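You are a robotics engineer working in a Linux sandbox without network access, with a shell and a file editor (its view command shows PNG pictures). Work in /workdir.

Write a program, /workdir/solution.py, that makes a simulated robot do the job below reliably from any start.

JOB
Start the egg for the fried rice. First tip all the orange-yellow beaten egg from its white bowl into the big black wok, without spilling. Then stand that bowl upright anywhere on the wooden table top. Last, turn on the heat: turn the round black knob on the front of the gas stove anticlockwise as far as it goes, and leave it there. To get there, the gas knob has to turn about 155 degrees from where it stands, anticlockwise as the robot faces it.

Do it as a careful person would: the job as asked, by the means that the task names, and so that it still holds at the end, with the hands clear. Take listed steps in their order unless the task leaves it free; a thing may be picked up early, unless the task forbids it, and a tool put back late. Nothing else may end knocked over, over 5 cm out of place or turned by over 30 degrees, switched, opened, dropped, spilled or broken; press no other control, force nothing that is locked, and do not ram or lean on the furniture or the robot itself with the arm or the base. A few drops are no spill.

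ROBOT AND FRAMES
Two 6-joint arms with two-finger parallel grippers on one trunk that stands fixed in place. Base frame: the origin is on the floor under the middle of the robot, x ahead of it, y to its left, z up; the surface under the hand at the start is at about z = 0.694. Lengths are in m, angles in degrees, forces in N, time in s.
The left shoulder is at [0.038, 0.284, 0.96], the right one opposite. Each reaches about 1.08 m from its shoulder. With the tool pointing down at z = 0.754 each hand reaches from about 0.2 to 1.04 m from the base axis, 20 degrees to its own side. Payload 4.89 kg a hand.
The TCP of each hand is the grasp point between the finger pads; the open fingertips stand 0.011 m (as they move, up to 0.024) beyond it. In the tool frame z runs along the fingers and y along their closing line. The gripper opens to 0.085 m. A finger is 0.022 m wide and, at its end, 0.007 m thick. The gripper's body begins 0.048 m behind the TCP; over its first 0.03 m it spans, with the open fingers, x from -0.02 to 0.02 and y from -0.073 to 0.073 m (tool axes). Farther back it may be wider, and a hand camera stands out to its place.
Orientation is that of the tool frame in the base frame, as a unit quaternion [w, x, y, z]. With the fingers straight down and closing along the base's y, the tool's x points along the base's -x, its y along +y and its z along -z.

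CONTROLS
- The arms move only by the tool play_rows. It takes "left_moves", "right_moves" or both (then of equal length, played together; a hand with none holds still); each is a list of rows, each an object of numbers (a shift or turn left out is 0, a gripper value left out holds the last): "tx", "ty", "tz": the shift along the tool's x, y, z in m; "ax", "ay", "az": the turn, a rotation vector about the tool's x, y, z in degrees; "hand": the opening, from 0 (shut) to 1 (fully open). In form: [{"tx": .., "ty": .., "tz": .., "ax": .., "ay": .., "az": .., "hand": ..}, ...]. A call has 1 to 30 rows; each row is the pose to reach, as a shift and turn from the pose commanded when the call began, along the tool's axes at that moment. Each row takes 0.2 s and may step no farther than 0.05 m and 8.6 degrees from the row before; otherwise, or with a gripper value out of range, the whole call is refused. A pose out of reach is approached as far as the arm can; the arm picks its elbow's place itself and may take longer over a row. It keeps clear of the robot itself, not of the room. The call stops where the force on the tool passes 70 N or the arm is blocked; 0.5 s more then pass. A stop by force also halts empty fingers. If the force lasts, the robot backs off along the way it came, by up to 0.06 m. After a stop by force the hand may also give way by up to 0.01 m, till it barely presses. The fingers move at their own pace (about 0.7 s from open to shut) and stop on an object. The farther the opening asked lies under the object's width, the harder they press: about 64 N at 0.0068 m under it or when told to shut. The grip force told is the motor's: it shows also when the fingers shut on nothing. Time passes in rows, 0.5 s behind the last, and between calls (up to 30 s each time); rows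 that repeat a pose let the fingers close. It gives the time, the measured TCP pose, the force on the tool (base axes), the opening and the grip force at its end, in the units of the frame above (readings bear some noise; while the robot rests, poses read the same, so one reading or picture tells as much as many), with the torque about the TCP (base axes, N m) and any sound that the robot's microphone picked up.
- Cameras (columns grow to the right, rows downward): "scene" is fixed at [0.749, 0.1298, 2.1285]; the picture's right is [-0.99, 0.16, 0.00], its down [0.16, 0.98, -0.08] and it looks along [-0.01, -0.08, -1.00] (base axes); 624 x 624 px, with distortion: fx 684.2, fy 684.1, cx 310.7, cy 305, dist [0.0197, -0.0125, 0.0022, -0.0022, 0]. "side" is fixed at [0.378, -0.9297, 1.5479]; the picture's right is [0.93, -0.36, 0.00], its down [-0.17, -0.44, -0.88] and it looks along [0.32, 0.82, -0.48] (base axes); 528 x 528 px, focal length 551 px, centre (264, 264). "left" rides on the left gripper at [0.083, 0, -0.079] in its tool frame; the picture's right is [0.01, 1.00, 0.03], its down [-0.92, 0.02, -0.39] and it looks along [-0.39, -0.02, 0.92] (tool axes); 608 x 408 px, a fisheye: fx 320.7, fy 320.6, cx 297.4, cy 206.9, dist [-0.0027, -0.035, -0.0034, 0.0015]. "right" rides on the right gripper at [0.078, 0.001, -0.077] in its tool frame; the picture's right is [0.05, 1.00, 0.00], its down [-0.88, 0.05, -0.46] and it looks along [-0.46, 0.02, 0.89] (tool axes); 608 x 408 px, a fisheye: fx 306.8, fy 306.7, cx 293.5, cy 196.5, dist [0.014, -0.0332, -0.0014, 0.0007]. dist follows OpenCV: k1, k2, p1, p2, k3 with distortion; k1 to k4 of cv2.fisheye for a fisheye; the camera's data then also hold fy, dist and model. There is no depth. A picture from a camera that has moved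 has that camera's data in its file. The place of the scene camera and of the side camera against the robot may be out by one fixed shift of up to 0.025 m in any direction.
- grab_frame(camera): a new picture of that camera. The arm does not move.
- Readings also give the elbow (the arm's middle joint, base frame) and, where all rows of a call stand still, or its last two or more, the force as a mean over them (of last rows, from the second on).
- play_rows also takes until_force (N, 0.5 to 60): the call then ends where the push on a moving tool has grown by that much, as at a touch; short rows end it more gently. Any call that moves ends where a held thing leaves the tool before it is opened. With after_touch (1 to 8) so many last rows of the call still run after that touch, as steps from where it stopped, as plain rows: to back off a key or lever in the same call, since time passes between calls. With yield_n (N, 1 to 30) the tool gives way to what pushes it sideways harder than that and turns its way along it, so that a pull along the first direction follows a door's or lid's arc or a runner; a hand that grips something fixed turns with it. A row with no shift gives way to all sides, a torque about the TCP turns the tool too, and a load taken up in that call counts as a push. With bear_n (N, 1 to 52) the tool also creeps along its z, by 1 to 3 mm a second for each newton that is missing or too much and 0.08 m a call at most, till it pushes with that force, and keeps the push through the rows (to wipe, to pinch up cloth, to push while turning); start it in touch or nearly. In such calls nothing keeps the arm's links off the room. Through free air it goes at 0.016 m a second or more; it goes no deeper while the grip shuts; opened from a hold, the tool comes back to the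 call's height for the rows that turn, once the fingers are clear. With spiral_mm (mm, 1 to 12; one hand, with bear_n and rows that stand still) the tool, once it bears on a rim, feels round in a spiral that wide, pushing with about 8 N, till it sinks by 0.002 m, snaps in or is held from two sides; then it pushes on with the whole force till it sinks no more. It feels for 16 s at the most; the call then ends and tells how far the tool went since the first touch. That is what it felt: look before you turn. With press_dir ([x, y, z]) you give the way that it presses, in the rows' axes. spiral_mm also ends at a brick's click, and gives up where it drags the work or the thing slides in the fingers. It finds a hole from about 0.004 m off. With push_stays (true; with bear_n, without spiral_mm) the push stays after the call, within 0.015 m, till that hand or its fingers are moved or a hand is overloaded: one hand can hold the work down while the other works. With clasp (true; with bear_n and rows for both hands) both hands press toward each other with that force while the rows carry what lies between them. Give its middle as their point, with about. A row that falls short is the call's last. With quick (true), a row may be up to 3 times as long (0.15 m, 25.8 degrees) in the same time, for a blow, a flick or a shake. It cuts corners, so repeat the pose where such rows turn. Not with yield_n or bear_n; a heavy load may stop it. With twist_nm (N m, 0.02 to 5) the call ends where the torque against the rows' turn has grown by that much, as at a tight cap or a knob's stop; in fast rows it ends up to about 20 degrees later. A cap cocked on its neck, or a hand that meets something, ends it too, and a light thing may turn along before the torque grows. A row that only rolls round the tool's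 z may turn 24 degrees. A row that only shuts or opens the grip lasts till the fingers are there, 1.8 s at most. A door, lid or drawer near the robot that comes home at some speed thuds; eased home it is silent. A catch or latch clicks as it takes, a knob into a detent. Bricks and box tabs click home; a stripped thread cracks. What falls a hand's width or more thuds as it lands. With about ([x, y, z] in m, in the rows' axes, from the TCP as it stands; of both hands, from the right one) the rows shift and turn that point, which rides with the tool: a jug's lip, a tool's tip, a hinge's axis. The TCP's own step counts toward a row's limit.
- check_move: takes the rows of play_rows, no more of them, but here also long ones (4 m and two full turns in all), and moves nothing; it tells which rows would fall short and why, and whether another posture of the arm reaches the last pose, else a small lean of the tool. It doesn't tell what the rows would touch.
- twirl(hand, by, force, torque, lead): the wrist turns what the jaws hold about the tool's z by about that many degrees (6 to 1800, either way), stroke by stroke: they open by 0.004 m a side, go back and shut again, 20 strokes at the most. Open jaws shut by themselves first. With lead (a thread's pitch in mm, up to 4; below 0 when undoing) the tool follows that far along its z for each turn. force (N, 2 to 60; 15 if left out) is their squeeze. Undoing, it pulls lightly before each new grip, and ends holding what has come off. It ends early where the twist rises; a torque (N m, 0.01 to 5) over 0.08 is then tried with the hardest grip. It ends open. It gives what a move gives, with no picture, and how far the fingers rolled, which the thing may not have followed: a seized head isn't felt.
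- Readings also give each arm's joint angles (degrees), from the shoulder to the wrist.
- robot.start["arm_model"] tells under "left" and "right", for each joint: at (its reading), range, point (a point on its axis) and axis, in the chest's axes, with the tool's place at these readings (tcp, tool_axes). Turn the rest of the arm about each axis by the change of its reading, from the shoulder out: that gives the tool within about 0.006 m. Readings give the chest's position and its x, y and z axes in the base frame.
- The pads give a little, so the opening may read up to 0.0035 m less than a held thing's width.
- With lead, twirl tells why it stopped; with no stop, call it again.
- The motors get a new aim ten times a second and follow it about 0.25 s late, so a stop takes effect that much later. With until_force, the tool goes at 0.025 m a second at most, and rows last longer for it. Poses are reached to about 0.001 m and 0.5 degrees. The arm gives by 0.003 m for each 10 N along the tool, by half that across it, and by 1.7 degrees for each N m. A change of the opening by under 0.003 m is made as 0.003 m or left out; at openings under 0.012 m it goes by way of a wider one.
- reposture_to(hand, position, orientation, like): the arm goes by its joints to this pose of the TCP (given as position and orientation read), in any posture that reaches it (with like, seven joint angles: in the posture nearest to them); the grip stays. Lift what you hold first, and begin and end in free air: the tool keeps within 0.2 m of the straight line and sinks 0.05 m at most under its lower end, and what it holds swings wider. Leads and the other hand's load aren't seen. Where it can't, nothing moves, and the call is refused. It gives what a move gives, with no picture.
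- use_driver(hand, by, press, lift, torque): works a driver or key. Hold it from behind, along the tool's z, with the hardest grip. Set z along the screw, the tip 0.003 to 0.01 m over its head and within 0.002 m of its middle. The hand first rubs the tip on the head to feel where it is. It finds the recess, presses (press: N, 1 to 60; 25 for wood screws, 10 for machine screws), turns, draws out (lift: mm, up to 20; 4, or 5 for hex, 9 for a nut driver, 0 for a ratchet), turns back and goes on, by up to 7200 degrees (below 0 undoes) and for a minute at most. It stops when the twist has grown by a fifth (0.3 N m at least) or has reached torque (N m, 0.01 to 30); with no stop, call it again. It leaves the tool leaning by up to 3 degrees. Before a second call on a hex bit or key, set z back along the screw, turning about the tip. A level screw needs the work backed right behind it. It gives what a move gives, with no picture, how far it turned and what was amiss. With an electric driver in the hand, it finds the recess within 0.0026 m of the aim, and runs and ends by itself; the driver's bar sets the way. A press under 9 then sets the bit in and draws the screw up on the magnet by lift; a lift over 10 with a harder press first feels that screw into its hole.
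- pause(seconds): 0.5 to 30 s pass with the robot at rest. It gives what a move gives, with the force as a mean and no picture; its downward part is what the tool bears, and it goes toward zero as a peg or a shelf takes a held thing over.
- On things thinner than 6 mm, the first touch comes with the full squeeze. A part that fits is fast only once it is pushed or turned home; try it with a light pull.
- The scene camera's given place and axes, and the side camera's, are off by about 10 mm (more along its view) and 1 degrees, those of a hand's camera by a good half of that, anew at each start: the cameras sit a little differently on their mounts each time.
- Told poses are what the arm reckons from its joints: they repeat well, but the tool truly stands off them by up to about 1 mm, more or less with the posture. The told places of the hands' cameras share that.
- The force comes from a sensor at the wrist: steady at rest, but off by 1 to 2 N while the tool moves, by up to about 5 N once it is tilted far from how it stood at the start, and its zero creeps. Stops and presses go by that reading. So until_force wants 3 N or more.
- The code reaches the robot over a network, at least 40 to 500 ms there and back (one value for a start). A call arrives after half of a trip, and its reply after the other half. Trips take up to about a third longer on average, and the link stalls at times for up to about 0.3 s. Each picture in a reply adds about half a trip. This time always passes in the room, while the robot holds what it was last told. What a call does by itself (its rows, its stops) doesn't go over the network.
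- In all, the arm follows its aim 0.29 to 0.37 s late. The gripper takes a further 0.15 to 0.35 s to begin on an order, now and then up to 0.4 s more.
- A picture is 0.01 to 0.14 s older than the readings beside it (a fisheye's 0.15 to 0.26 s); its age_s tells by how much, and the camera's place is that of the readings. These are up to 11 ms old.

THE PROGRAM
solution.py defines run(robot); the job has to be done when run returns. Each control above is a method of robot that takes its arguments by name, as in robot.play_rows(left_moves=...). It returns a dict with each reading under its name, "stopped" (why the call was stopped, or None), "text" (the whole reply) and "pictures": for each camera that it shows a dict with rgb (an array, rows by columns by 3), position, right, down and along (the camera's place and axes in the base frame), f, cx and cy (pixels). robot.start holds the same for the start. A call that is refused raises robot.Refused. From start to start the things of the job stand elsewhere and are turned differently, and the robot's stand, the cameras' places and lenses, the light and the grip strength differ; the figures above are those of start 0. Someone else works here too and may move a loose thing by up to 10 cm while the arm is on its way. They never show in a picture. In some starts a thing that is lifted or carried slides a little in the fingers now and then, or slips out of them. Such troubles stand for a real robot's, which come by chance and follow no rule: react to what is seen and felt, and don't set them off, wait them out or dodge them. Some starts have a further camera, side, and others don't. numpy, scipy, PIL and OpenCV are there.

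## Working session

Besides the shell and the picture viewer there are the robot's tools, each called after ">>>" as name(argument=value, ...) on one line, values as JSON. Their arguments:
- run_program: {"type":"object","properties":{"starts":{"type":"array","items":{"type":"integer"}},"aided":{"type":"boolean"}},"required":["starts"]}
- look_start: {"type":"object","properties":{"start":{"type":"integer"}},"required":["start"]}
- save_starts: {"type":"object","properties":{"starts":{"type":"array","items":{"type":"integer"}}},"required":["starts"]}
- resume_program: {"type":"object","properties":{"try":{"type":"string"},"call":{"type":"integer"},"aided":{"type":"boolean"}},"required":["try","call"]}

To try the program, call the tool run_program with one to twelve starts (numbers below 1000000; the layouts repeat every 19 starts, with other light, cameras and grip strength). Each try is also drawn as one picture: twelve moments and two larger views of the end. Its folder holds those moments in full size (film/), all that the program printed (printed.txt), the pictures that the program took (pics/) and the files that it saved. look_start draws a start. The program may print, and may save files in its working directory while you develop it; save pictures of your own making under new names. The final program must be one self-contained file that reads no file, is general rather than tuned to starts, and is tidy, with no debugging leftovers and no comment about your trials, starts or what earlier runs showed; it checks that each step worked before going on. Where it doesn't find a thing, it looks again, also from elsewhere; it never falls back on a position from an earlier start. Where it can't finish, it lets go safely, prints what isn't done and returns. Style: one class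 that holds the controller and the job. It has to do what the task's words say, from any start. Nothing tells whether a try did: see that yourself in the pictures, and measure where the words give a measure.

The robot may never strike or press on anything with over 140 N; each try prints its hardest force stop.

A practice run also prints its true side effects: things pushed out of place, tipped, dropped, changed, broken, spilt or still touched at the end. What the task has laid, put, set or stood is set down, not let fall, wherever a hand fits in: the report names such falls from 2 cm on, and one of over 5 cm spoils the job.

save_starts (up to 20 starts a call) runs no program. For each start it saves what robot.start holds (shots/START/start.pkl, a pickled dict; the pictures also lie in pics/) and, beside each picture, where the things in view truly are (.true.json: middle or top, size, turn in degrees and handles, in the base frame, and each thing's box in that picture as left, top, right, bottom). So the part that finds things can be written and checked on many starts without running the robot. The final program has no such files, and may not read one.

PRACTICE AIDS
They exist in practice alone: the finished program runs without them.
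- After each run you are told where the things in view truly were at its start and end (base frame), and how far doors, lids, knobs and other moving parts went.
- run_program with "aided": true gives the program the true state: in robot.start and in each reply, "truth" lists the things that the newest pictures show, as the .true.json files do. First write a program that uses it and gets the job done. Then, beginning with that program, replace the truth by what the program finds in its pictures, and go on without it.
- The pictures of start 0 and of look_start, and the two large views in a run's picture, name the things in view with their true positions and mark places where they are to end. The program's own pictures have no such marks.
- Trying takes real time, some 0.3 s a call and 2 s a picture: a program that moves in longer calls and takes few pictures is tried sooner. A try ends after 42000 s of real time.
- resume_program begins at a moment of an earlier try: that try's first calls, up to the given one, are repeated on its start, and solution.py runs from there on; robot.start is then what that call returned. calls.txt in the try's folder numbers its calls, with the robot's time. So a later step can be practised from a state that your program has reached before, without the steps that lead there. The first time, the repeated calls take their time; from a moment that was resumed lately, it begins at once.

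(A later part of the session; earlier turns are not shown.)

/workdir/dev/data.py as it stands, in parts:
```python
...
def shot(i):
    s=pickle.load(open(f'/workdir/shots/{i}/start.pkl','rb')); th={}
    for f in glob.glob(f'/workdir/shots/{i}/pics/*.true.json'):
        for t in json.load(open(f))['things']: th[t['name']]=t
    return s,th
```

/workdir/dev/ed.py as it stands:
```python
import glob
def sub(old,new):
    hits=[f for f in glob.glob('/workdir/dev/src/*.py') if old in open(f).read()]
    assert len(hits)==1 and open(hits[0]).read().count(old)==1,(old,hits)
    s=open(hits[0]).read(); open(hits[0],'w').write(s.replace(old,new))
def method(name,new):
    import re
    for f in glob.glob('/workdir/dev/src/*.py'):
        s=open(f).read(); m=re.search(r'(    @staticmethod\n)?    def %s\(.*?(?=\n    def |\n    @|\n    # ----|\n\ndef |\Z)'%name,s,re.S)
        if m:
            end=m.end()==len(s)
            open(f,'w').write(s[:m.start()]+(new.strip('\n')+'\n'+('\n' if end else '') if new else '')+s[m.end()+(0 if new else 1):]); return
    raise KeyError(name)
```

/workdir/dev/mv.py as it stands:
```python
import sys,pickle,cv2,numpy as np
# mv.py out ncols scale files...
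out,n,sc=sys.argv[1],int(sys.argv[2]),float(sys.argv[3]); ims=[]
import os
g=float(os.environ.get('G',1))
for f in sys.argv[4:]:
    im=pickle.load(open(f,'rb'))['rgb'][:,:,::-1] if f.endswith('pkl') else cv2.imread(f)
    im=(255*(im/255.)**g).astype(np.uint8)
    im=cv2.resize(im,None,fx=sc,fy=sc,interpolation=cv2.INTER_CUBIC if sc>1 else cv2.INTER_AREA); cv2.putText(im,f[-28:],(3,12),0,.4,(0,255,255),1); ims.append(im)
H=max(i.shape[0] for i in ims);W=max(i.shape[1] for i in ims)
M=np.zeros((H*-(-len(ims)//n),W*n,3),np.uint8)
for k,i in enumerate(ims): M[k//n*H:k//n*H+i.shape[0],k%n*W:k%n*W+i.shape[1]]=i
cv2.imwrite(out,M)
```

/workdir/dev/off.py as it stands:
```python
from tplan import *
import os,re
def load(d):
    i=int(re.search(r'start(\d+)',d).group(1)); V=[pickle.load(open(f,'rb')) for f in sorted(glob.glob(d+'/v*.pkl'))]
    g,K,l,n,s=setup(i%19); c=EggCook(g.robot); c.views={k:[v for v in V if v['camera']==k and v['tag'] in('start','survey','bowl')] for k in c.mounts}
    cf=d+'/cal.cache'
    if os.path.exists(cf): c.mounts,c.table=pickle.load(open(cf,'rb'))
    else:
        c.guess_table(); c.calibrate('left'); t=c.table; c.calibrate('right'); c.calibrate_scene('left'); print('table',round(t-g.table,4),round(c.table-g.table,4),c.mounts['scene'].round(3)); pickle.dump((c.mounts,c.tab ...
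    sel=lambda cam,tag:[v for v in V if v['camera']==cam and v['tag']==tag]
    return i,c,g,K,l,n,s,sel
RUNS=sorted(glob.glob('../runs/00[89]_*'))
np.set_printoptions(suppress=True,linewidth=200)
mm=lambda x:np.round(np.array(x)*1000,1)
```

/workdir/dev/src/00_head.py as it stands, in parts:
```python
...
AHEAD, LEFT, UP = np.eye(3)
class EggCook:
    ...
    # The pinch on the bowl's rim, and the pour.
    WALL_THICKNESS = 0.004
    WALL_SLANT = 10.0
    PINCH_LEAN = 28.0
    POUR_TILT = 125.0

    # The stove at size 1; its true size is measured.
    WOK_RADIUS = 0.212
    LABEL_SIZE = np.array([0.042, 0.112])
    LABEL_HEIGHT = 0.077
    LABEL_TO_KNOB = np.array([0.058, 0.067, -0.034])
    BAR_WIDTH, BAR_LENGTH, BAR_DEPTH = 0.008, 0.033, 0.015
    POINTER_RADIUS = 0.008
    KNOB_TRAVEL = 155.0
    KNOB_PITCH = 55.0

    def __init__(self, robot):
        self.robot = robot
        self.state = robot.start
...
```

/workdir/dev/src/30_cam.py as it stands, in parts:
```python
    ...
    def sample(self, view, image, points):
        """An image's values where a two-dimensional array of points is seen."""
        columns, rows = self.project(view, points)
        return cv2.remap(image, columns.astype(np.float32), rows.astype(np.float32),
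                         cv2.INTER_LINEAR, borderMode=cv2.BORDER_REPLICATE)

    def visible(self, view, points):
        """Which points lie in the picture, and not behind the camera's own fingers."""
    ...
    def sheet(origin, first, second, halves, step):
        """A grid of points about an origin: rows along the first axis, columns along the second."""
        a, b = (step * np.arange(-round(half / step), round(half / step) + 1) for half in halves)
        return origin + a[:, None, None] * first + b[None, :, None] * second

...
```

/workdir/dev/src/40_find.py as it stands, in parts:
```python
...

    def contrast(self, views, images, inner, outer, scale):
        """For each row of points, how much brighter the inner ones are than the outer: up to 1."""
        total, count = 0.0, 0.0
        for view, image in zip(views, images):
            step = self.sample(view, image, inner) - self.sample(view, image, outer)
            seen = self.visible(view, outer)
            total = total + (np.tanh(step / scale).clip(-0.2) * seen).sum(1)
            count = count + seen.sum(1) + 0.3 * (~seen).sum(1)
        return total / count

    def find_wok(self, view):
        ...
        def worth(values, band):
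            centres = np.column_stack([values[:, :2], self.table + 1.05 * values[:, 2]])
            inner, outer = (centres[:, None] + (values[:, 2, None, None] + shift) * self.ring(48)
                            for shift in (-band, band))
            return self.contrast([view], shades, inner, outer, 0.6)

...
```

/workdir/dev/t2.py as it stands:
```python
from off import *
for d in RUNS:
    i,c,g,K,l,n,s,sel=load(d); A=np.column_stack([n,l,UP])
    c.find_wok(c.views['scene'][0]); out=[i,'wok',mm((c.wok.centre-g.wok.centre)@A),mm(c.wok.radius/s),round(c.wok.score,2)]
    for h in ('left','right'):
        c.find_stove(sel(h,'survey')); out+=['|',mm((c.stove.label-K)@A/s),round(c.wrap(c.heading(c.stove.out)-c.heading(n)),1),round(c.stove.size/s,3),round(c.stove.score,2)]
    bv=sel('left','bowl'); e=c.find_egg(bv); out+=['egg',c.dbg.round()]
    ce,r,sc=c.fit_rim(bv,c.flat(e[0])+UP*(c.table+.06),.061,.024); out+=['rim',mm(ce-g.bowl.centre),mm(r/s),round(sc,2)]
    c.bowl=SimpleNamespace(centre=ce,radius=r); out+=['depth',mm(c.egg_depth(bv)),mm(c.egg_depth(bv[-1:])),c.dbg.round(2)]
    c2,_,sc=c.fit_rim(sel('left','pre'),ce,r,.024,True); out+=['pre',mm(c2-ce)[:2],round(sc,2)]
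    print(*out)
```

```bash
cd /workdir/dev && cat tplan.py tstart.py data.py lib.py e2.py e3.py; nproc; free -g
```

```text
import glob,time,sys
exec(''.join(open(f).read() for f in sorted(glob.glob('src/*.py'))))
from data import *
class Fake:
    def __init__(s,st): s.start=st
def setup(i,shift=(0,0)):
    st,th=shot(i); c=EggCook(Fake(st)); b=th['white egg bowl'];w=th['wok'];k=th['gas knob']; s=w['size'][0]/.475
    H=np.array(w['handles']); l=c.unit(H[0]-H[1]); n=np.cross(UP,l); K=np.array(k['pivot'])
    c.table=b['foot_top_z'][0]; W=np.array(w['centre']); W[2]=c.table+.222*s
    c.wok=SimpleNamespace(centre=W,radius=.21*s,top=w['foot_top_z'][1])
    c.stove=SimpleNamespace(out=n,size=s,knob=K+n*.024*s,label=K+s*(-.034*n+.067*l+.034*UP))
    B=np.array(b['centre'])+shift[0]*n+shift[1]*l; B[2]=b['foot_top_z'][1]
    c.bowl=SimpleNamespace(centre=B,home=B,radius=.0568*s,height=.0565*s,bite=.021)
    c.crowding=lambda p:0*p[...,0]
    return c,K,l,n,s
if __name__=='__main__':
  for i in range(19):
    c,K,l,n,s=setup(i); h='left'
    be=c.plan_pinch(); le=""; P,R=c.pinch_pose(be); q,balls=c.posture(h,P,R)
    rail=min(.635*s-(b-K)@l-r for b,r in balls)
    c.held=SimpleNamespace(centre=R.T@(c.bowl.centre-P),axis=R.T@UP); hd=c.heading(-R[:,2])
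    t=time.time(); pl=c.plan_pour(hd); t=time.time()-t; pp=c.pour_poses(pl,np.linspace(0,125,26)); Q=c.posture(h,*pp)[0]
    kh,f=c.plan_knob()
    print(i,'pinch',be,le,'hd',round(hd),'m %.3f rail %.3f'%(c.margin(h,P,R),rail),'| pour',np.round(pl,2).tolist(),'m %.3f'%c.margin(h,*pp).min(),Q[0].astype(int),Q[-1].astype(int),'| knob',kh,f,'%.3f'%c.margin(kh,*c.knob_pose(f+np.linspace(0,90,10))).min())
  print(t)
from tplan import *
for i in range(38):
    g,K,l,n,s=setup(i); c=EggCook(g.robot); t=time.time()
    c.guess_table(); t1=time.time(); ok=c.find_wok(c.views['scene'][0]); t2=time.time(); e=c.find_egg([v[0] for v in c.views.values()])
    print(i,'table %.3f'%(c.table-g.table),'wok',(c.wok.centre-g.wok.centre).round(3),'%.3f %.2f'%(c.wok.radius/s,c.wok.score),'egg',(e[0]-g.bowl.centre)[:2].round(3),c.dbg.round(0))
print(t1-t,t2-t1,time.time()-t2)
import pickle,json,glob,numpy as np
def shot(i):
    s=pickle.load(open(f'/workdir/shots/{i}/start.pkl','rb')); th={}
    for f in glob.glob(f'/workdir/shots/{i}/pics/*.true.json'):
        for t in json.load(open(f))['things']: th[t['name']]=t
    return s,th
import numpy as np, cv2, pickle
from scipy.spatial.transform import Rotation as Rot, Slerp
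Z=np.array([0,0,1.])
def unit(v):
    v=np.asarray(v,float); return v/np.linalg.norm(v,axis=-1,keepdims=True)
def rot(axis,deg): return Rot.from_rotvec(unit(axis)*np.radians(deg)).as_matrix()
def frame(z,x):
    z=unit(z); x=np.asarray(x,float); x=unit(x-z*(x@z)); return np.column_stack([x,np.cross(z,x),z])
def cam_axes(p):
    u,_,vt=np.linalg.svd(np.column_stack([p['right'],p['down'],p['along']])); return u@vt
def project(p,P):
    c=(np.asarray(P,float)-p['position'])@cam_axes(p)
    x,y,z=c[...,0],c[...,1],c[...,2]
    d=p.get('dist')
    if p.get('model')=='fisheye':
        r=np.hypot(x,y)+1e-12; t=np.arctan2(r,z); t2=t*t
        k=t*(1+t2*(d[0]+t2*(d[1]+t2*(d[2]+t2*d[3]))))/r
        a,b=x*k,y*k
    else:
        a,b=x/z,y/z
        if d is not None:
            r2=a*a+b*b; k=1+r2*(d[0]+r2*(d[1]+r2*d[4]))
            a,b=a*k+2*d[2]*a*b+d[3]*(r2+2*a*a), b*k+d[2]*(r2+2*b*b)+2*d[3]*a*b
    return np.stack([p['cx']+p['f']*a,p['cy']+p.get('fy',p['f'])*b],-1)
def rays(p,uv):
    uv=np.asarray(uv,float).reshape(-1,1,2)
    K=np.array([[p['f'],0,p['cx']],[0,p.get('fy',p['f']),p['cy']],[0,0,1]])
    if p.get('model')=='fisheye':
        a=(uv[:,0]-K[:2,2])/[K[0,0],K[1,1]]; r=np.linalg.norm(a,axis=1)+1e-12; t=r.copy(); d=p['dist']
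        for _ in range(20):
            t2=t*t; t=np.minimum(r/(1+t2*(d[0]+t2*(d[1]+t2*(d[2]+t2*d[3])))),1.5)
        c=np.column_stack([a*(np.sin(t)/r)[:,None],np.cos(t)])
    else:
        a=cv2.undistortPoints(uv,K,np.asarray(p.get('dist',np.zeros(5)),float))[:,0]
        c=unit(np.column_stack([a,np.ones(len(a))]))
    return c@cam_axes(p).T
def onplane(p,uv,z):
    r=rays(p,uv); return p['position']+r*((z-p['position'][2])/r[:,2])[:,None]
def triang(obs):
    A=np.zeros((3,3));b=np.zeros(3)
    for p,uv in obs:
        r=rays(p,uv)[0]; M=np.eye(3)-np.outer(r,r); A+=M; b+=M@p['position']
    return np.linalg.solve(A,b)
class Arm:
    def __init__(s,start,h):
        m=start['arm_model'][h]; s.m={k:np.array(v) for k,v in m.items()}; s.c=np.array(start['chest position'])
        s.J=[0,1,3,4,5,6]
    def fk(s,q):
        m=s.m;R=np.eye(3);t=s.c.copy();pts=[];axs=[]
        for j in s.J:
            pts.append(R@m['point'][j]+t); axs.append(R@unit(m['axis'][j]))
            r=rot(m['axis'][j],q[j]-m['at'][j]); t=t+R@(m['point'][j]-r@m['point'][j]); R=R@r
        return R@m['tcp']+t,R@m['tool_axes'].T,np.array(pts),np.array(axs)
    def ik(s,p,R,q):
        q=np.array(q,float)
        for _ in range(40):
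            a,B,pts,axs=s.fk(q)
            e=np.r_[p-a,Rot.from_matrix(R@B.T).as_rotvec()]
            if np.linalg.norm(e)<1e-4: return q
            J=np.vstack([np.cross(axs,a-pts).T,axs.T])
            d=np.linalg.solve(J.T@J+1e-5*np.eye(6),J.T@e); d*=min(1,.4/np.abs(d).max())
            q[s.J]+=np.degrees(d)
        return None
class Ctl:
    def __init__(s,robot):
        s.r=robot; s.last=robot.start; s.n=0; s.truth={}; s.take(robot.start)
    def take(s,rep):
        if 'left_position' in rep: s.last=rep
        tr=rep.get('truth')
        if tr:
            for t in (tr['things'] if isinstance(tr,dict) else tr): s.truth[t['name']]=t
        return rep
    def pose(s,h):
        w,x,y,z=s.last[h+'_orientation']; return np.array(s.last[h+'_position']),Rot.from_quat([x,y,z,w]).as_matrix()
    def path(s,h,wps,step=.04,turn=7,hand=None,**kw):
        p,R=s.pose(h); poses=[]
        for P,Q in wps:
            rv=Rot.from_matrix(Q@R.T).as_rotvec()
            n=max(1,int(np.ceil(max(np.linalg.norm(P-p)/step,np.degrees(np.linalg.norm(rv))/turn))))
            poses+=[(p+(P-p)*k/n,Rot.from_rotvec(rv*k/n).as_matrix()@R) for k in range(1,n+1)]
            p,R=P,Q
        for i in range(0,len(poses),30):
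            p,R=s.pose(h); rows=[]
            for P,Q in poses[i:i+30]:
                row=dict(zip(['tx','ty','tz','ax','ay','az'],map(float,np.r_[R.T@(P-p),Rot.from_matrix(R.T@Q).as_rotvec(degrees=True)])))
                if hand is not None: row['hand']=hand
                rows.append(row)
            rep=s.take(s.r.play_rows(**{h+'_moves':rows},**kw))
            if rep['stopped']:
                print('STOP',rep['stopped']); break
        return rep
    def move(s,h,P,Q,**kw): return s.path(h,[(np.asarray(P,float),Q)],**kw)
    def grip(s,h,gap,**kw):
        return s.take(s.r.play_rows(**{h+'_moves':[{'hand':gap/.085}]*3},**kw))
    def snap(s,cam,tag=''):
        rep=s.take(s.r.grab_frame(camera=cam)); p=rep['pictures'][cam]
        pickle.dump(dict(p,truth=dict(s.truth),read={k:v for k,v in s.last.items() if k not in('pictures','truth')}),open(f'v{s.n:02d}_{cam}{tag}.pkl','wb')); s.n+=1
        return p
    def show(s,h,tag=''):
        l=s.last; print(tag,l['t'],l[h+'_position'],'F',l[h+'_wrist_force'],'T',l[h+'_ft_torque'],'gap',l[h+'_finger_gap'],l[h+'_finger_force'],'q',l[h+'_joint angles'])
def run(robot):
    c=Ctl(robot)
    k=c.truth['gas knob']; K=np.array(k['pivot']); n=unit(k['axis']); l=np.cross(n,Z)
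    b=c.truth['white egg bowl']; B=np.array(b['centre']); tz=b['foot_top_z'][0]; B[2]=b['foot_top_z'][1]; rad=np.mean(b['size'][:2])/2
    w=c.truth['wok']; W=np.array(w['centre']); s=w['size'][0]/.475; W[2]=w['foot_top_z'][1]-.03*s
    D=frame(-Z,[-1,0,0])
    c.move('right',[.45,-.38,tz+.5],D)
    c.move('right',W+[-.22,-.3,.17],frame([.5,.9,-.35],-Z)); c.show('right')
    e=rot(Z,-40)@-l; t=np.cross(Z,e); lam=8; tau=18
    wv=rot(t,lam)@Z; m=rot(t,lam)@e; z=-(np.cos(np.radians(tau))*wv+np.sin(np.radians(tau))*t); R=frame(z,-t)
    G=B+e*(rad-.002)+z*(.018-.024)
    def st(tag):
        c.show('left',tag); c.snap('left'); b=c.truth['white egg bowl']; print('    ',b, [x for x in c.last['text'].split('\n') if not x.startswith(('left','right','chest','t:'))])
    c.move('left',G-z*.1,R,hand=.03/.085); st('pre')
    c.move('left',G,R,until_force=6); st('down')
    c.grip('left',0); st('shut')
    c.move('left',G+Z*.03,R,step=.005); st('lift')
    rel=R.T@(B-G)
    def at(C,Q): return (C-Q@R@rel,Q@R)
    o=unit((-z)*[1,1,0]); 
    away=unit((W-[.06,.29,0])*[1,1,0]); yaw=np.degrees(np.arctan2(np.cross(o,away)[2],o@away)); print('yaw',yaw)
    Y=rot(Z,yaw); lip=W-away*.06+Z*.10
    C0=B.copy(); C0[2]=lip[2]; C0[0]-=.04
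    c.path('left',[at(C0,np.eye(3)),at(lip+away*rad,Y)],step=.015,turn=4); st('over'); c.snap('right')
    ax=np.cross(away,Z)
    def tip(a):
        Q=rot(ax,a); return at(lip-Z*.05*min(1,a/50)+Q@away*rad,Q@Y)
    prev=0
    for a in (30,45,60,75,90,105,118):
        c.path('left',[tip(x) for x in np.linspace(prev,a,7)[1:]]); prev=a; st(f'tip{a}'); c.snap('right')
    c.take(robot.pause(seconds=3)); st('wait'); c.snap('right'); c.snap('side')
    c.path('left',[tip(x) for x in np.linspace(prev,0,21)[1:]]); st('back')
    c.path('left',[at(C0,np.eye(3)),at(B+Z*.015,np.eye(3))],step=.03); st('above')
    c.path('left',[at(B-Z*.015,np.eye(3))],step=.002,until_force=4); st('touch')
    c.grip('left',.025); st('open')
    c.move('left',G-z*.1,R); st('end'); c.snap('scene'); c.snap('right')
def run(robot):
    c=Ctl(robot); h='right'
    k=c.truth['gas knob']; K=np.array(k['pivot']); w=c.truth['wok']; s=w['size'][0]/.475
    H=np.array(w['handles']); l=unit(H[0]-H[1]); n=np.cross(Z,l)
    al=np.radians(55); R0=frame(-n*np.cos(al)-Z*np.sin(al),n); P0=n*(.025+.009*s)+Z*.012
    def at(roll,back=0):
        Q=rot(n,roll); return K+Q@P0+n*back,Q@R0
    def st(tag,pic=True):
        if pic: c.snap(h)
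        L=c.last; F=np.array(L[h+'_wrist_force']);T=np.array(L[h+'_ft_torque']);p,R=c.pose(h)
        T=T+np.cross(p-K,F); A=np.array([n,l,Z])
        print(tag,L['t'],'F',(A@F).round(1),'T',(A@T).round(2),'roll',round(Rot.from_matrix(R@R0.T).as_rotvec(degrees=True)@n,1),'gap',L[h+'_finger_gap'],L[h+'_finger_force'],'knob',c.truth['gas knob']['now'],np.round(L[h+'_joint angles']), [x for x in L['text'].split('\n') if not x.startswith(('left','right','chest','t:','stopped'))])
    c.move(h,at(0,.1)[0]+Z*.1,R0)
    for a,b,gap,wid in ((0,45,.03,.008),(-45,45,.052,.032),(-45,-10,.03,.008)):
        c.path(h,[at(a,.025)],hand=gap/.085); st('pre')
        c.path(h,[at(a)],until_force=6); st('in')
        c.grip(h,wid*s-.002); st('shut')
        for x in np.linspace(a,b,4)[1:]:
            p,R=c.pose(h); r0=Rot.from_matrix(R@R0.T).as_rotvec(degrees=True)@n
            rep=c.path(h,[at(y) for y in np.linspace(r0,x,11)[1:]],twist_nm=.4); st('turn')
            if rep['stopped']: break
        p,R=c.pose(h)
        c.grip(h,gap); st('open')
        c.move(h,p+n*.025,R)
        c.path(h,[at(0,.025)])
    st('end')
2
               total        used        free      shared  buff/cache   available
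Mem:               3           0           3           0           0           3
Swap:              0           0           0
```

View /workdir/start0/pics/000_scene.png

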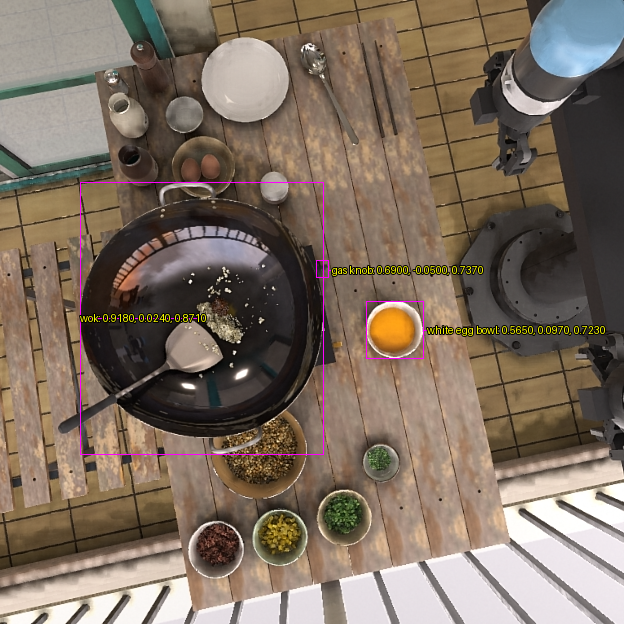

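```bash
cd /workdir/dev && ls ../runs/009_start5 && python mv.py /tmp/m.png 4 0.75 ../runs/009_start5/v*.pkl
```

```text
cal.cache
calls.txt
film
film.png
pics
printed.txt
solution.py
v00_left.pkl
v01_right.pkl
v02_scene.pkl
v03_left.pkl
v04_left.pkl
v05_left.pkl
v06_left.pkl
v07_left.pkl
v08_left.pkl
v09_left.pkl
v10_right.pkl
v11_right.pkl
v12_right.pkl
v13_right.pkl
v14_right.pkl
v15_right.pkl
```

View /tmp/m.png

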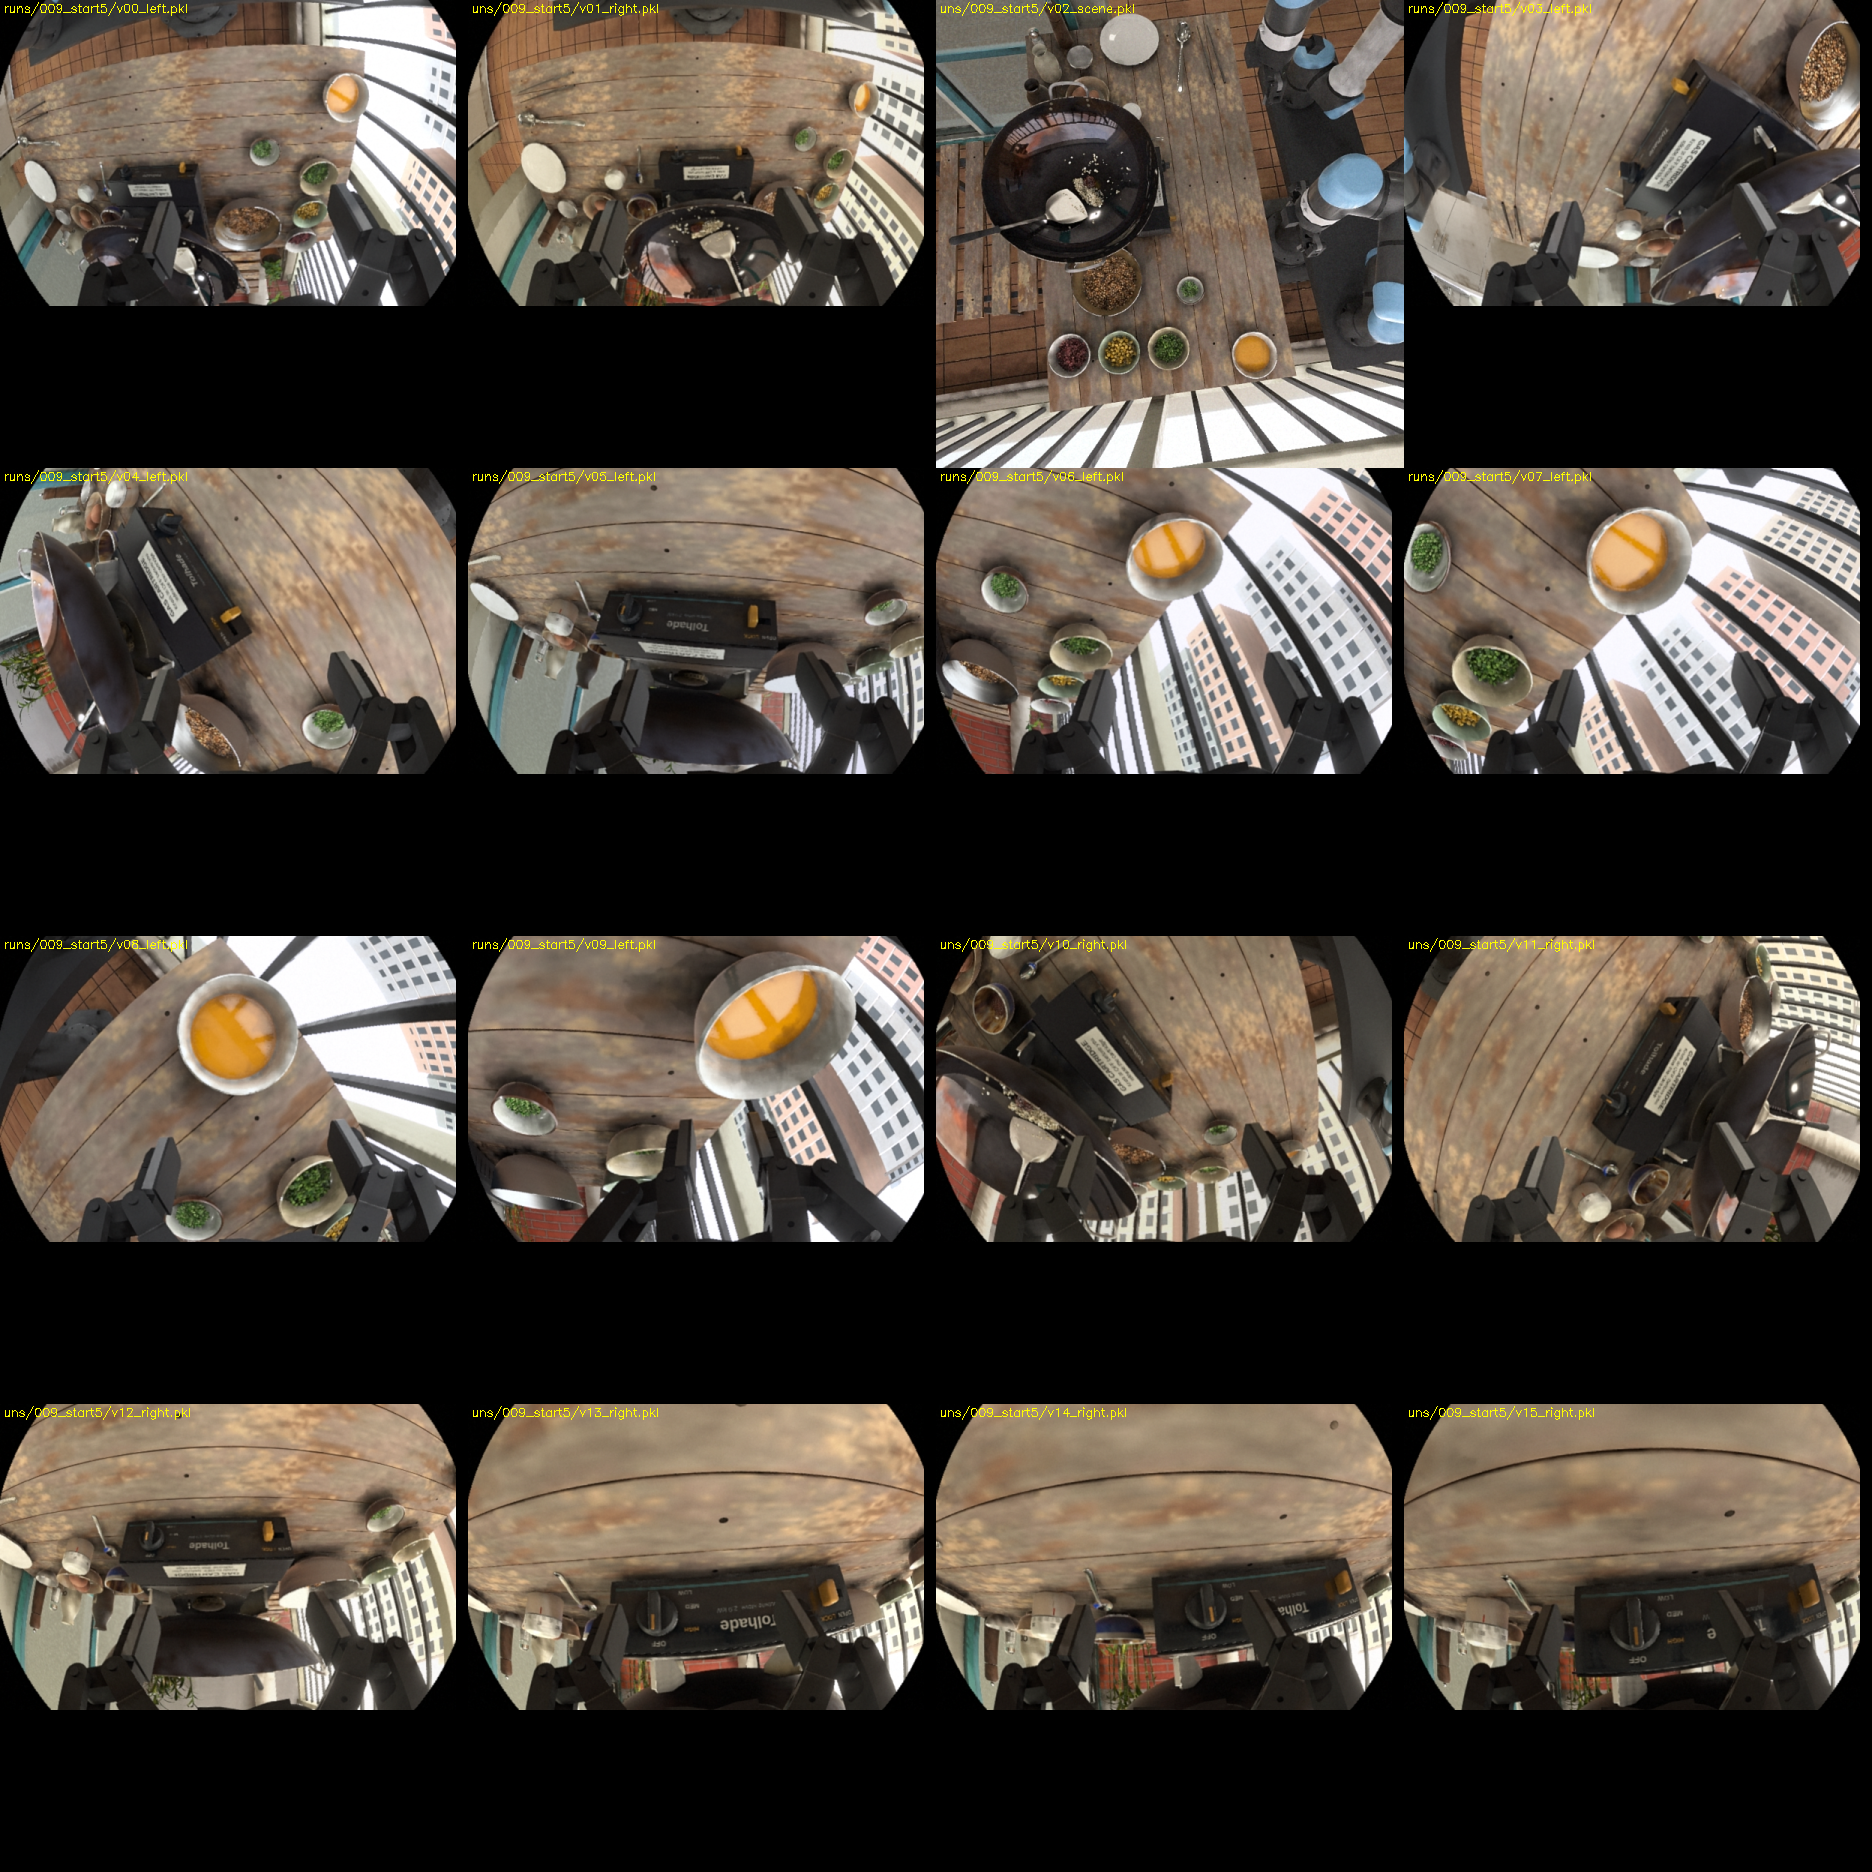

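```bash
cd /workdir/dev && python - <<'E'
from ed import *
sub("return self.contrast([view], shades, inner, outer, 0.6)","return self.contrast([view], shades, outer, inner, 0.6)")
method('contrast','''
    def contrast(self, views, images, light, dark, scale):
        """For each row of point pairs, how much the light ones outshine the dark: up to 1."""
        total, count = 0.0, 0.0
        for view, image in zip(views, images):
            step = self.sample(view, image, light) - self.sample(view, image, dark)
            seen = self.visible(view, dark)
            total = total + (np.tanh(step / scale).clip(-0.2) * seen).sum(1)
            count = count + seen.sum(1) + 0.3 * (~seen).sum(1)
        return total / count
''')
E
export OMP_NUM_THREADS=1; (python tstart.py > /tmp/a.txt 2>&1 &) ; python t2.py; sleep 20; cat /tmp/a.txt
```

```text
13 wok [4.1 3.4 0.4] 211.8 0.78 | [-31.7  72.   35. ] -0.4 0.989 0.45 | [-29.7  67.2  35.8] -0.5 0.938 0.37 egg [36. 10. 10.] rim [-0.1 -0.4 -0.8] 57.5 0.83 depth 30.5 33.0 0.8 pre [ 0.1 -0.1] 0.64
3 wok [5.5 2.9 0.9] 212.7 0.72 | [-30.1  72.   37. ] -0.4 0.983 0.54 | [-30.8  71.7  36.7] -0.4 1.006 0.46 egg [29. 18. 16.] rim [ 0.4  0.1 -0.5] 57.4 0.64 depth 33.0 32.5 0.8 pre [0.4 0.5] 0.59
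0 wok [4.8 1.  2.2] 212.8 0.72 | [-30.3  72.1  36.8] -0.4 0.995 0.51 | [-29.9  71.5  37.7] -0.6 0.982 0.55 egg [35. 11. 10.] rim [ 1.   1.1 -0.5] 57.4 0.81 depth 29.0 31.0 0.79 pre [-0.1 -0.4] 0.85
10 wok [ 3.1 -6.9  0.6] 211.0 0.76 | [-30.7  72.4  36.6] -0.4 0.992 0.49 | [-30.1  72.   37.3] -0.1 0.992 0.47 egg [37. 20. 19.] rim [-0.   0.8 -0.4] 57.5 0.77 depth 35.5 31.0 0.78 pre [-0.1  0.2] 0.7
11 wok [ 5.3 -2.7 -0.5] 210.9 0.73 | [-30.   72.5  36.9] -0.5 0.986 0.55 | [-30.6  72.   37.2] -0.3 0.987 0.54 egg [29. 18. 16.] rim [ 0.3  0.8 -0.2] 57.6 0.62 depth 32.5 39.5 0.82 pre [-0.2 -0.1] 0.64
15 wok [ 2.7  3.  -4.3] 208.2 0.73 | [-30.3  72.7  36.1] -0.2 0.99 0.5 | [-30.3  72.2  36.6] -0.3 0.989 0.49 egg [33. 15. 10.] rim [-0.2  0.2 -1.7] 57.5 0.81 depth 37.5 40.5 0.81 pre [-0.4  0.3] 0.72
17 wok [ 4.1  4.  -0.5] 211.1 0.78 | [-29.7  71.2  36.3] -0.3 0.994 0.53 | [-29.3  71.6  35.7] -0.1 0.994 0.51 egg [28. 11. 10.] rim [ 0.4  0.2 -1.3] 57.8 0.62 depth 31.0 34.5 0.8 pre [-0.2  0.6] 0.43
23 wok [ 5.2  5.9 -2.2] 209.5 0.69 | [-30.7  72.2  36. ] -0.2 0.997 0.48 | [-30.7  72.1  36.4] -0.3 0.99 0.5 egg [35. 18. 14.] rim [-0.1  0.3 -1. ] 57.7 0.73 depth 36.5 42.5 0.81 pre [0.8 0.2] 0.76
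24 wok [ 6.3 -1.4  1.4] 212.6 0.72 | [-29.3  72.6  36.5] -0.4 0.992 0.46 | [-30.3  71.9  36.1] -0.3 0.991 0.48 egg [31. 17. 14.] rim [-1.1  0.3  0.8] 57.2 0.54 depth 37.0 34.5 0.79 pre [-0.6 -0.5] 0.61
30 wok [-2.6 -3.4 -1.2] 210.5 0.77 | [-30.4  72.6  36.9] -0.5 0.994 0.52 | [-30.7  72.6  36.7] -0.3 1.01 0.42 egg [26. 20. 13.] rim [ 0.5  0.1 -0.2] 57.4 0.61 depth 32.0 33.5 0.8 pre [-0.4  0.1] 0.57
5 wok [ 3.7  6.8 -0.9] 210.6 0.79 | [-30.5  73.4  37.6] -0.2 0.984 0.47 | [-30.9  71.   36.6] -0.3 0.987 0.5 egg [29. 18. 16.] rim [ 0.2  1.9 -0.7] 57.6 0.55 depth 39.0 42.0 0.81 pre [ 0.1 -0.2] 0.52
8 wok [-2.  -1.  -2.8] 208.7 0.78 | [-30.2  72.2  36.2] -0.5 0.989 0.54 | [-30.7  71.7  37.2] -0.4 0.985 0.49 egg [30. 10. 10.] rim [-0.4  0.3 -1. ] 57.5 0.58 depth 35.0 39.0 0.81 pre [0.3 0.4] 0.48
0 table -0.016 wok [ 0.004 -0.004 -0.012] 0.215 0.72 egg [ 0.005 -0.007] [37. 23. 21.]
1 table -0.022 wok [ 0.004 -0.006 -0.019] 0.214 0.73 egg [0.003 0.009] [28. 15. 10.]
2 table 0.005 wok [0.012 0.01  0.006] 0.212 0.75 egg [0.005 0.004] [21. 20. 10.]
3 table -0.015 wok [-0.002 -0.006 -0.012] 0.214 0.71 egg [0.007 0.001] [28. 22. 16.]
4 table -0.031 wok [-0.033 -0.01  -0.023] 0.218 0.75 egg [-0.013  0.013] [33. 14. 13.]
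5 table -0.033 wok [ 0.032  0.    -0.023] 0.220 0.79 egg [0.02  0.024] [29. 26. 14.]
6 table 0.005 wok [-0.016  0.022  0.004] 0.211 0.70 egg [-0.008  0.01 ] [29. 23.  9.]
7 table 0.000 wok [0.017 0.022 0.001] 0.212 0.82 egg [ 0.008 -0.001] [29. 17. 13.]
8 table 0.013 wok [-0.01  -0.014  0.009] 0.208 0.79 egg [-0.003 -0.017] [25. 17.  8.]
9 table 0.017 wok [-0.011 -0.016  0.012] 0.206 0.75 egg [-0.007 -0.014] [34. 16. 13.]
10 table 0.005 wok [-0.014 -0.006  0.003] 0.210 0.76 egg [-0.01  -0.012] [30. 25. 10.]
11 table -0.009 wok [ 0.028  0.011 -0.004] 0.215 0.73 egg [0.008 0.   ] [29. 20. 12.]
12 table 0.001 wok [0.01  0.018 0.002] 0.213 0.74 egg [0.003 0.007] [31. 18. 15.]
13 table 0.004 wok [0.004 0.041 0.004] 0.211 0.79 egg [-0.006  0.002] [32. 17. 16.]
14 table -0.002 wok [ 0.007 -0.024 -0.003] 0.211 0.74 egg [ 0.006 -0.005] [29. 23. 17.]
15 table 0.014 wok [-0.002  0.027  0.015] 0.212 0.75 egg [0.007 0.013] [27. 12. 11.]
16 table -0.012 wok [-0.009 -0.022 -0.011] 0.213 0.74 egg [-0.006 -0.012] [30. 21. 15.]
17 table -0.028 wok [ 0.013  0.008 -0.024] 0.216 0.77 egg [0.    0.018] [28. 19. 18.]
18 table 0.010 wok [-0.004  0.031  0.006] 0.208 0.85 egg [0.001 0.018] [29. 19. 17.]
19 table 0.003 wok [-0.011 -0.017 -0.002] 0.207 0.80 egg [-0.005 -0.012] [37. 14. 13.]
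20 table -0.005 wok [-0.001  0.009 -0.004] 0.212 0.73 egg [-0.002 -0.002] [30. 18.  9.]
21 table -0.001 wok [ 0.017  0.018 -0.002] 0.211 0.72 egg [ 0.005 -0.016] [27. 14. 13.]
22 table -0.007 wok [0.013 0.018 0.001] 0.219 0.79 egg [-0.003  0.006] [22. 21. 10.]
23 table -0.001 wok [ 0.011  0.    -0.003] 0.209 0.70 egg [-0.003 -0.002] [28. 19. 16.]
24 table 0.019 wok [-0.016  0.016  0.019] 0.211 0.72 egg [ 0.    -0.001] [26. 26. 23.]
25 table 0.037 wok [-0.041  0.005  0.033] 0.208 0.86 egg [-0.028 -0.005] [36. 25. 10.]
26 table -0.015 wok [ 0.008  0.008 -0.015] 0.211 0.78 egg [0.013 0.004] [33. 25. 14.]
27 table -0.004 wok [ 0.02   0.003 -0.002] 0.213 0.74 egg [ 0.007 -0.002] [26. 15. 12.]
28 table 0.001 wok [ 0.    -0.004 -0.002] 0.209 0.74 egg [-0.002  0.001] [38. 23. 18.]
29 table -0.021 wok [ 0.009 -0.01  -0.022] 0.211 0.69 egg [ 0.01  -0.003] [31. 23. 19.]
30 table 0.024 wok [-0.027  0.015  0.02 ] 0.208 0.77 egg [-0.002 -0.01 ] [21. 19.  8.]
31 table -0.001 wok [ 0.03  -0.043 -0.001] 0.211 0.74 egg [ 0.003 -0.013] [24. 18.  8.]
32 table 0.004 wok [-0.004 -0.033  0.001] 0.209 0.80 egg [-0.011 -0.023] [28. 20. 11.]
33 table -0.035 wok [-0.005 -0.045 -0.032] 0.214 0.72 egg [-0.004 -0.02 ] [29. 13.  9.]
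34 table 0.014 wok [-0.009  0.002  0.01 ] 0.208 0.69 egg [ 0.007 -0.002] [27. 20. 16.]
35 table 0.012 wok [ 0.03  -0.029  0.015] 0.214 0.72 egg [ 0.014 -0.017] [29. 20. 17.]
36 table 0.023 wok [-0.013 -0.029  0.02 ] 0.208 0.76 egg [ 0.    -0.017] [21. 16. 13.]
37 table -0.018 wok [ 0.01  -0.005 -0.014] 0.214 0.84 egg [0.001 0.009] [31. 21. 18.]
0.283703088760376 0.15384721755981445 0.024791479110717773
```

```bash
cd /workdir/dev && python - <<'E'
from ed import *
sub("np.array([0.042, 0.112])","np.array([0.0415, 0.111])")
sub("LABEL_HEIGHT = 0.077","LABEL_HEIGHT = 0.0796")
sub("np.array([0.058, 0.067, -0.034])","np.array([0.0543, 0.072, -0.0366])")
E
cat > t3.py <<'E'
from off import *
print([shot(i)[1]['gas knob'].get('now') for i in range(38)]); print(shot(0)[1]['gas knob']); print(list(shot(0)[1]))
rows=[]
for d in RUNS:
    i,c,g,K,l,n,s,sel=load(d); A=np.column_stack([n,l,UP])
    P=c.sheet(K+n*.024*s,-UP,-l,(.03,.03),.0003)
    ims=[c.sample(v,v['rgb'],P) for v in sel('right','knob')]
    ims=[(255*(im/255.)**.6).astype(np.uint8) for im in ims]
    for im in ims: cv2.circle(im,(100,100),1,(0,255,0),-1)
    rows.append(np.hstack(ims))
cv2.imwrite('/tmp/m.png',np.vstack([np.hstack(rows[k:k+2]) for k in range(0,12,2)])[:,:,::-1])
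E
python t3.py
```

```text
[0.0, 0.0, 0.0, 0.0, 0.0, 0.0, 0.0, 0.0, 0.0, 0.0, 0.0, 0.0, 0.0, 0.0, 0.0, 0.0, 0.0, 0.0, 0.0, 0.0, 0.0, 0.0, 0.0, 0.0, 0.0, 0.0, 0.0, 0.0, 0.0, 0.0, 0.0, 0.0, 0.0, 0.0, 0.0, 0.0, 0.0, 0.0]
{'name': 'gas knob', 'centre': [0.69, -0.05, 0.737], 'handles': [[0.682, -0.051, 0.737]], 'moves': 'turns', 'axis': [-1.0, -0.03, 0.0], 'pivot': [0.698, -0.05, 0.737], 'now': 0.0, 'shut_open': [0.0, 160.0], 'box': [176, 234, 191, 249]}
['white egg bowl', 'wok', 'gas knob']
```

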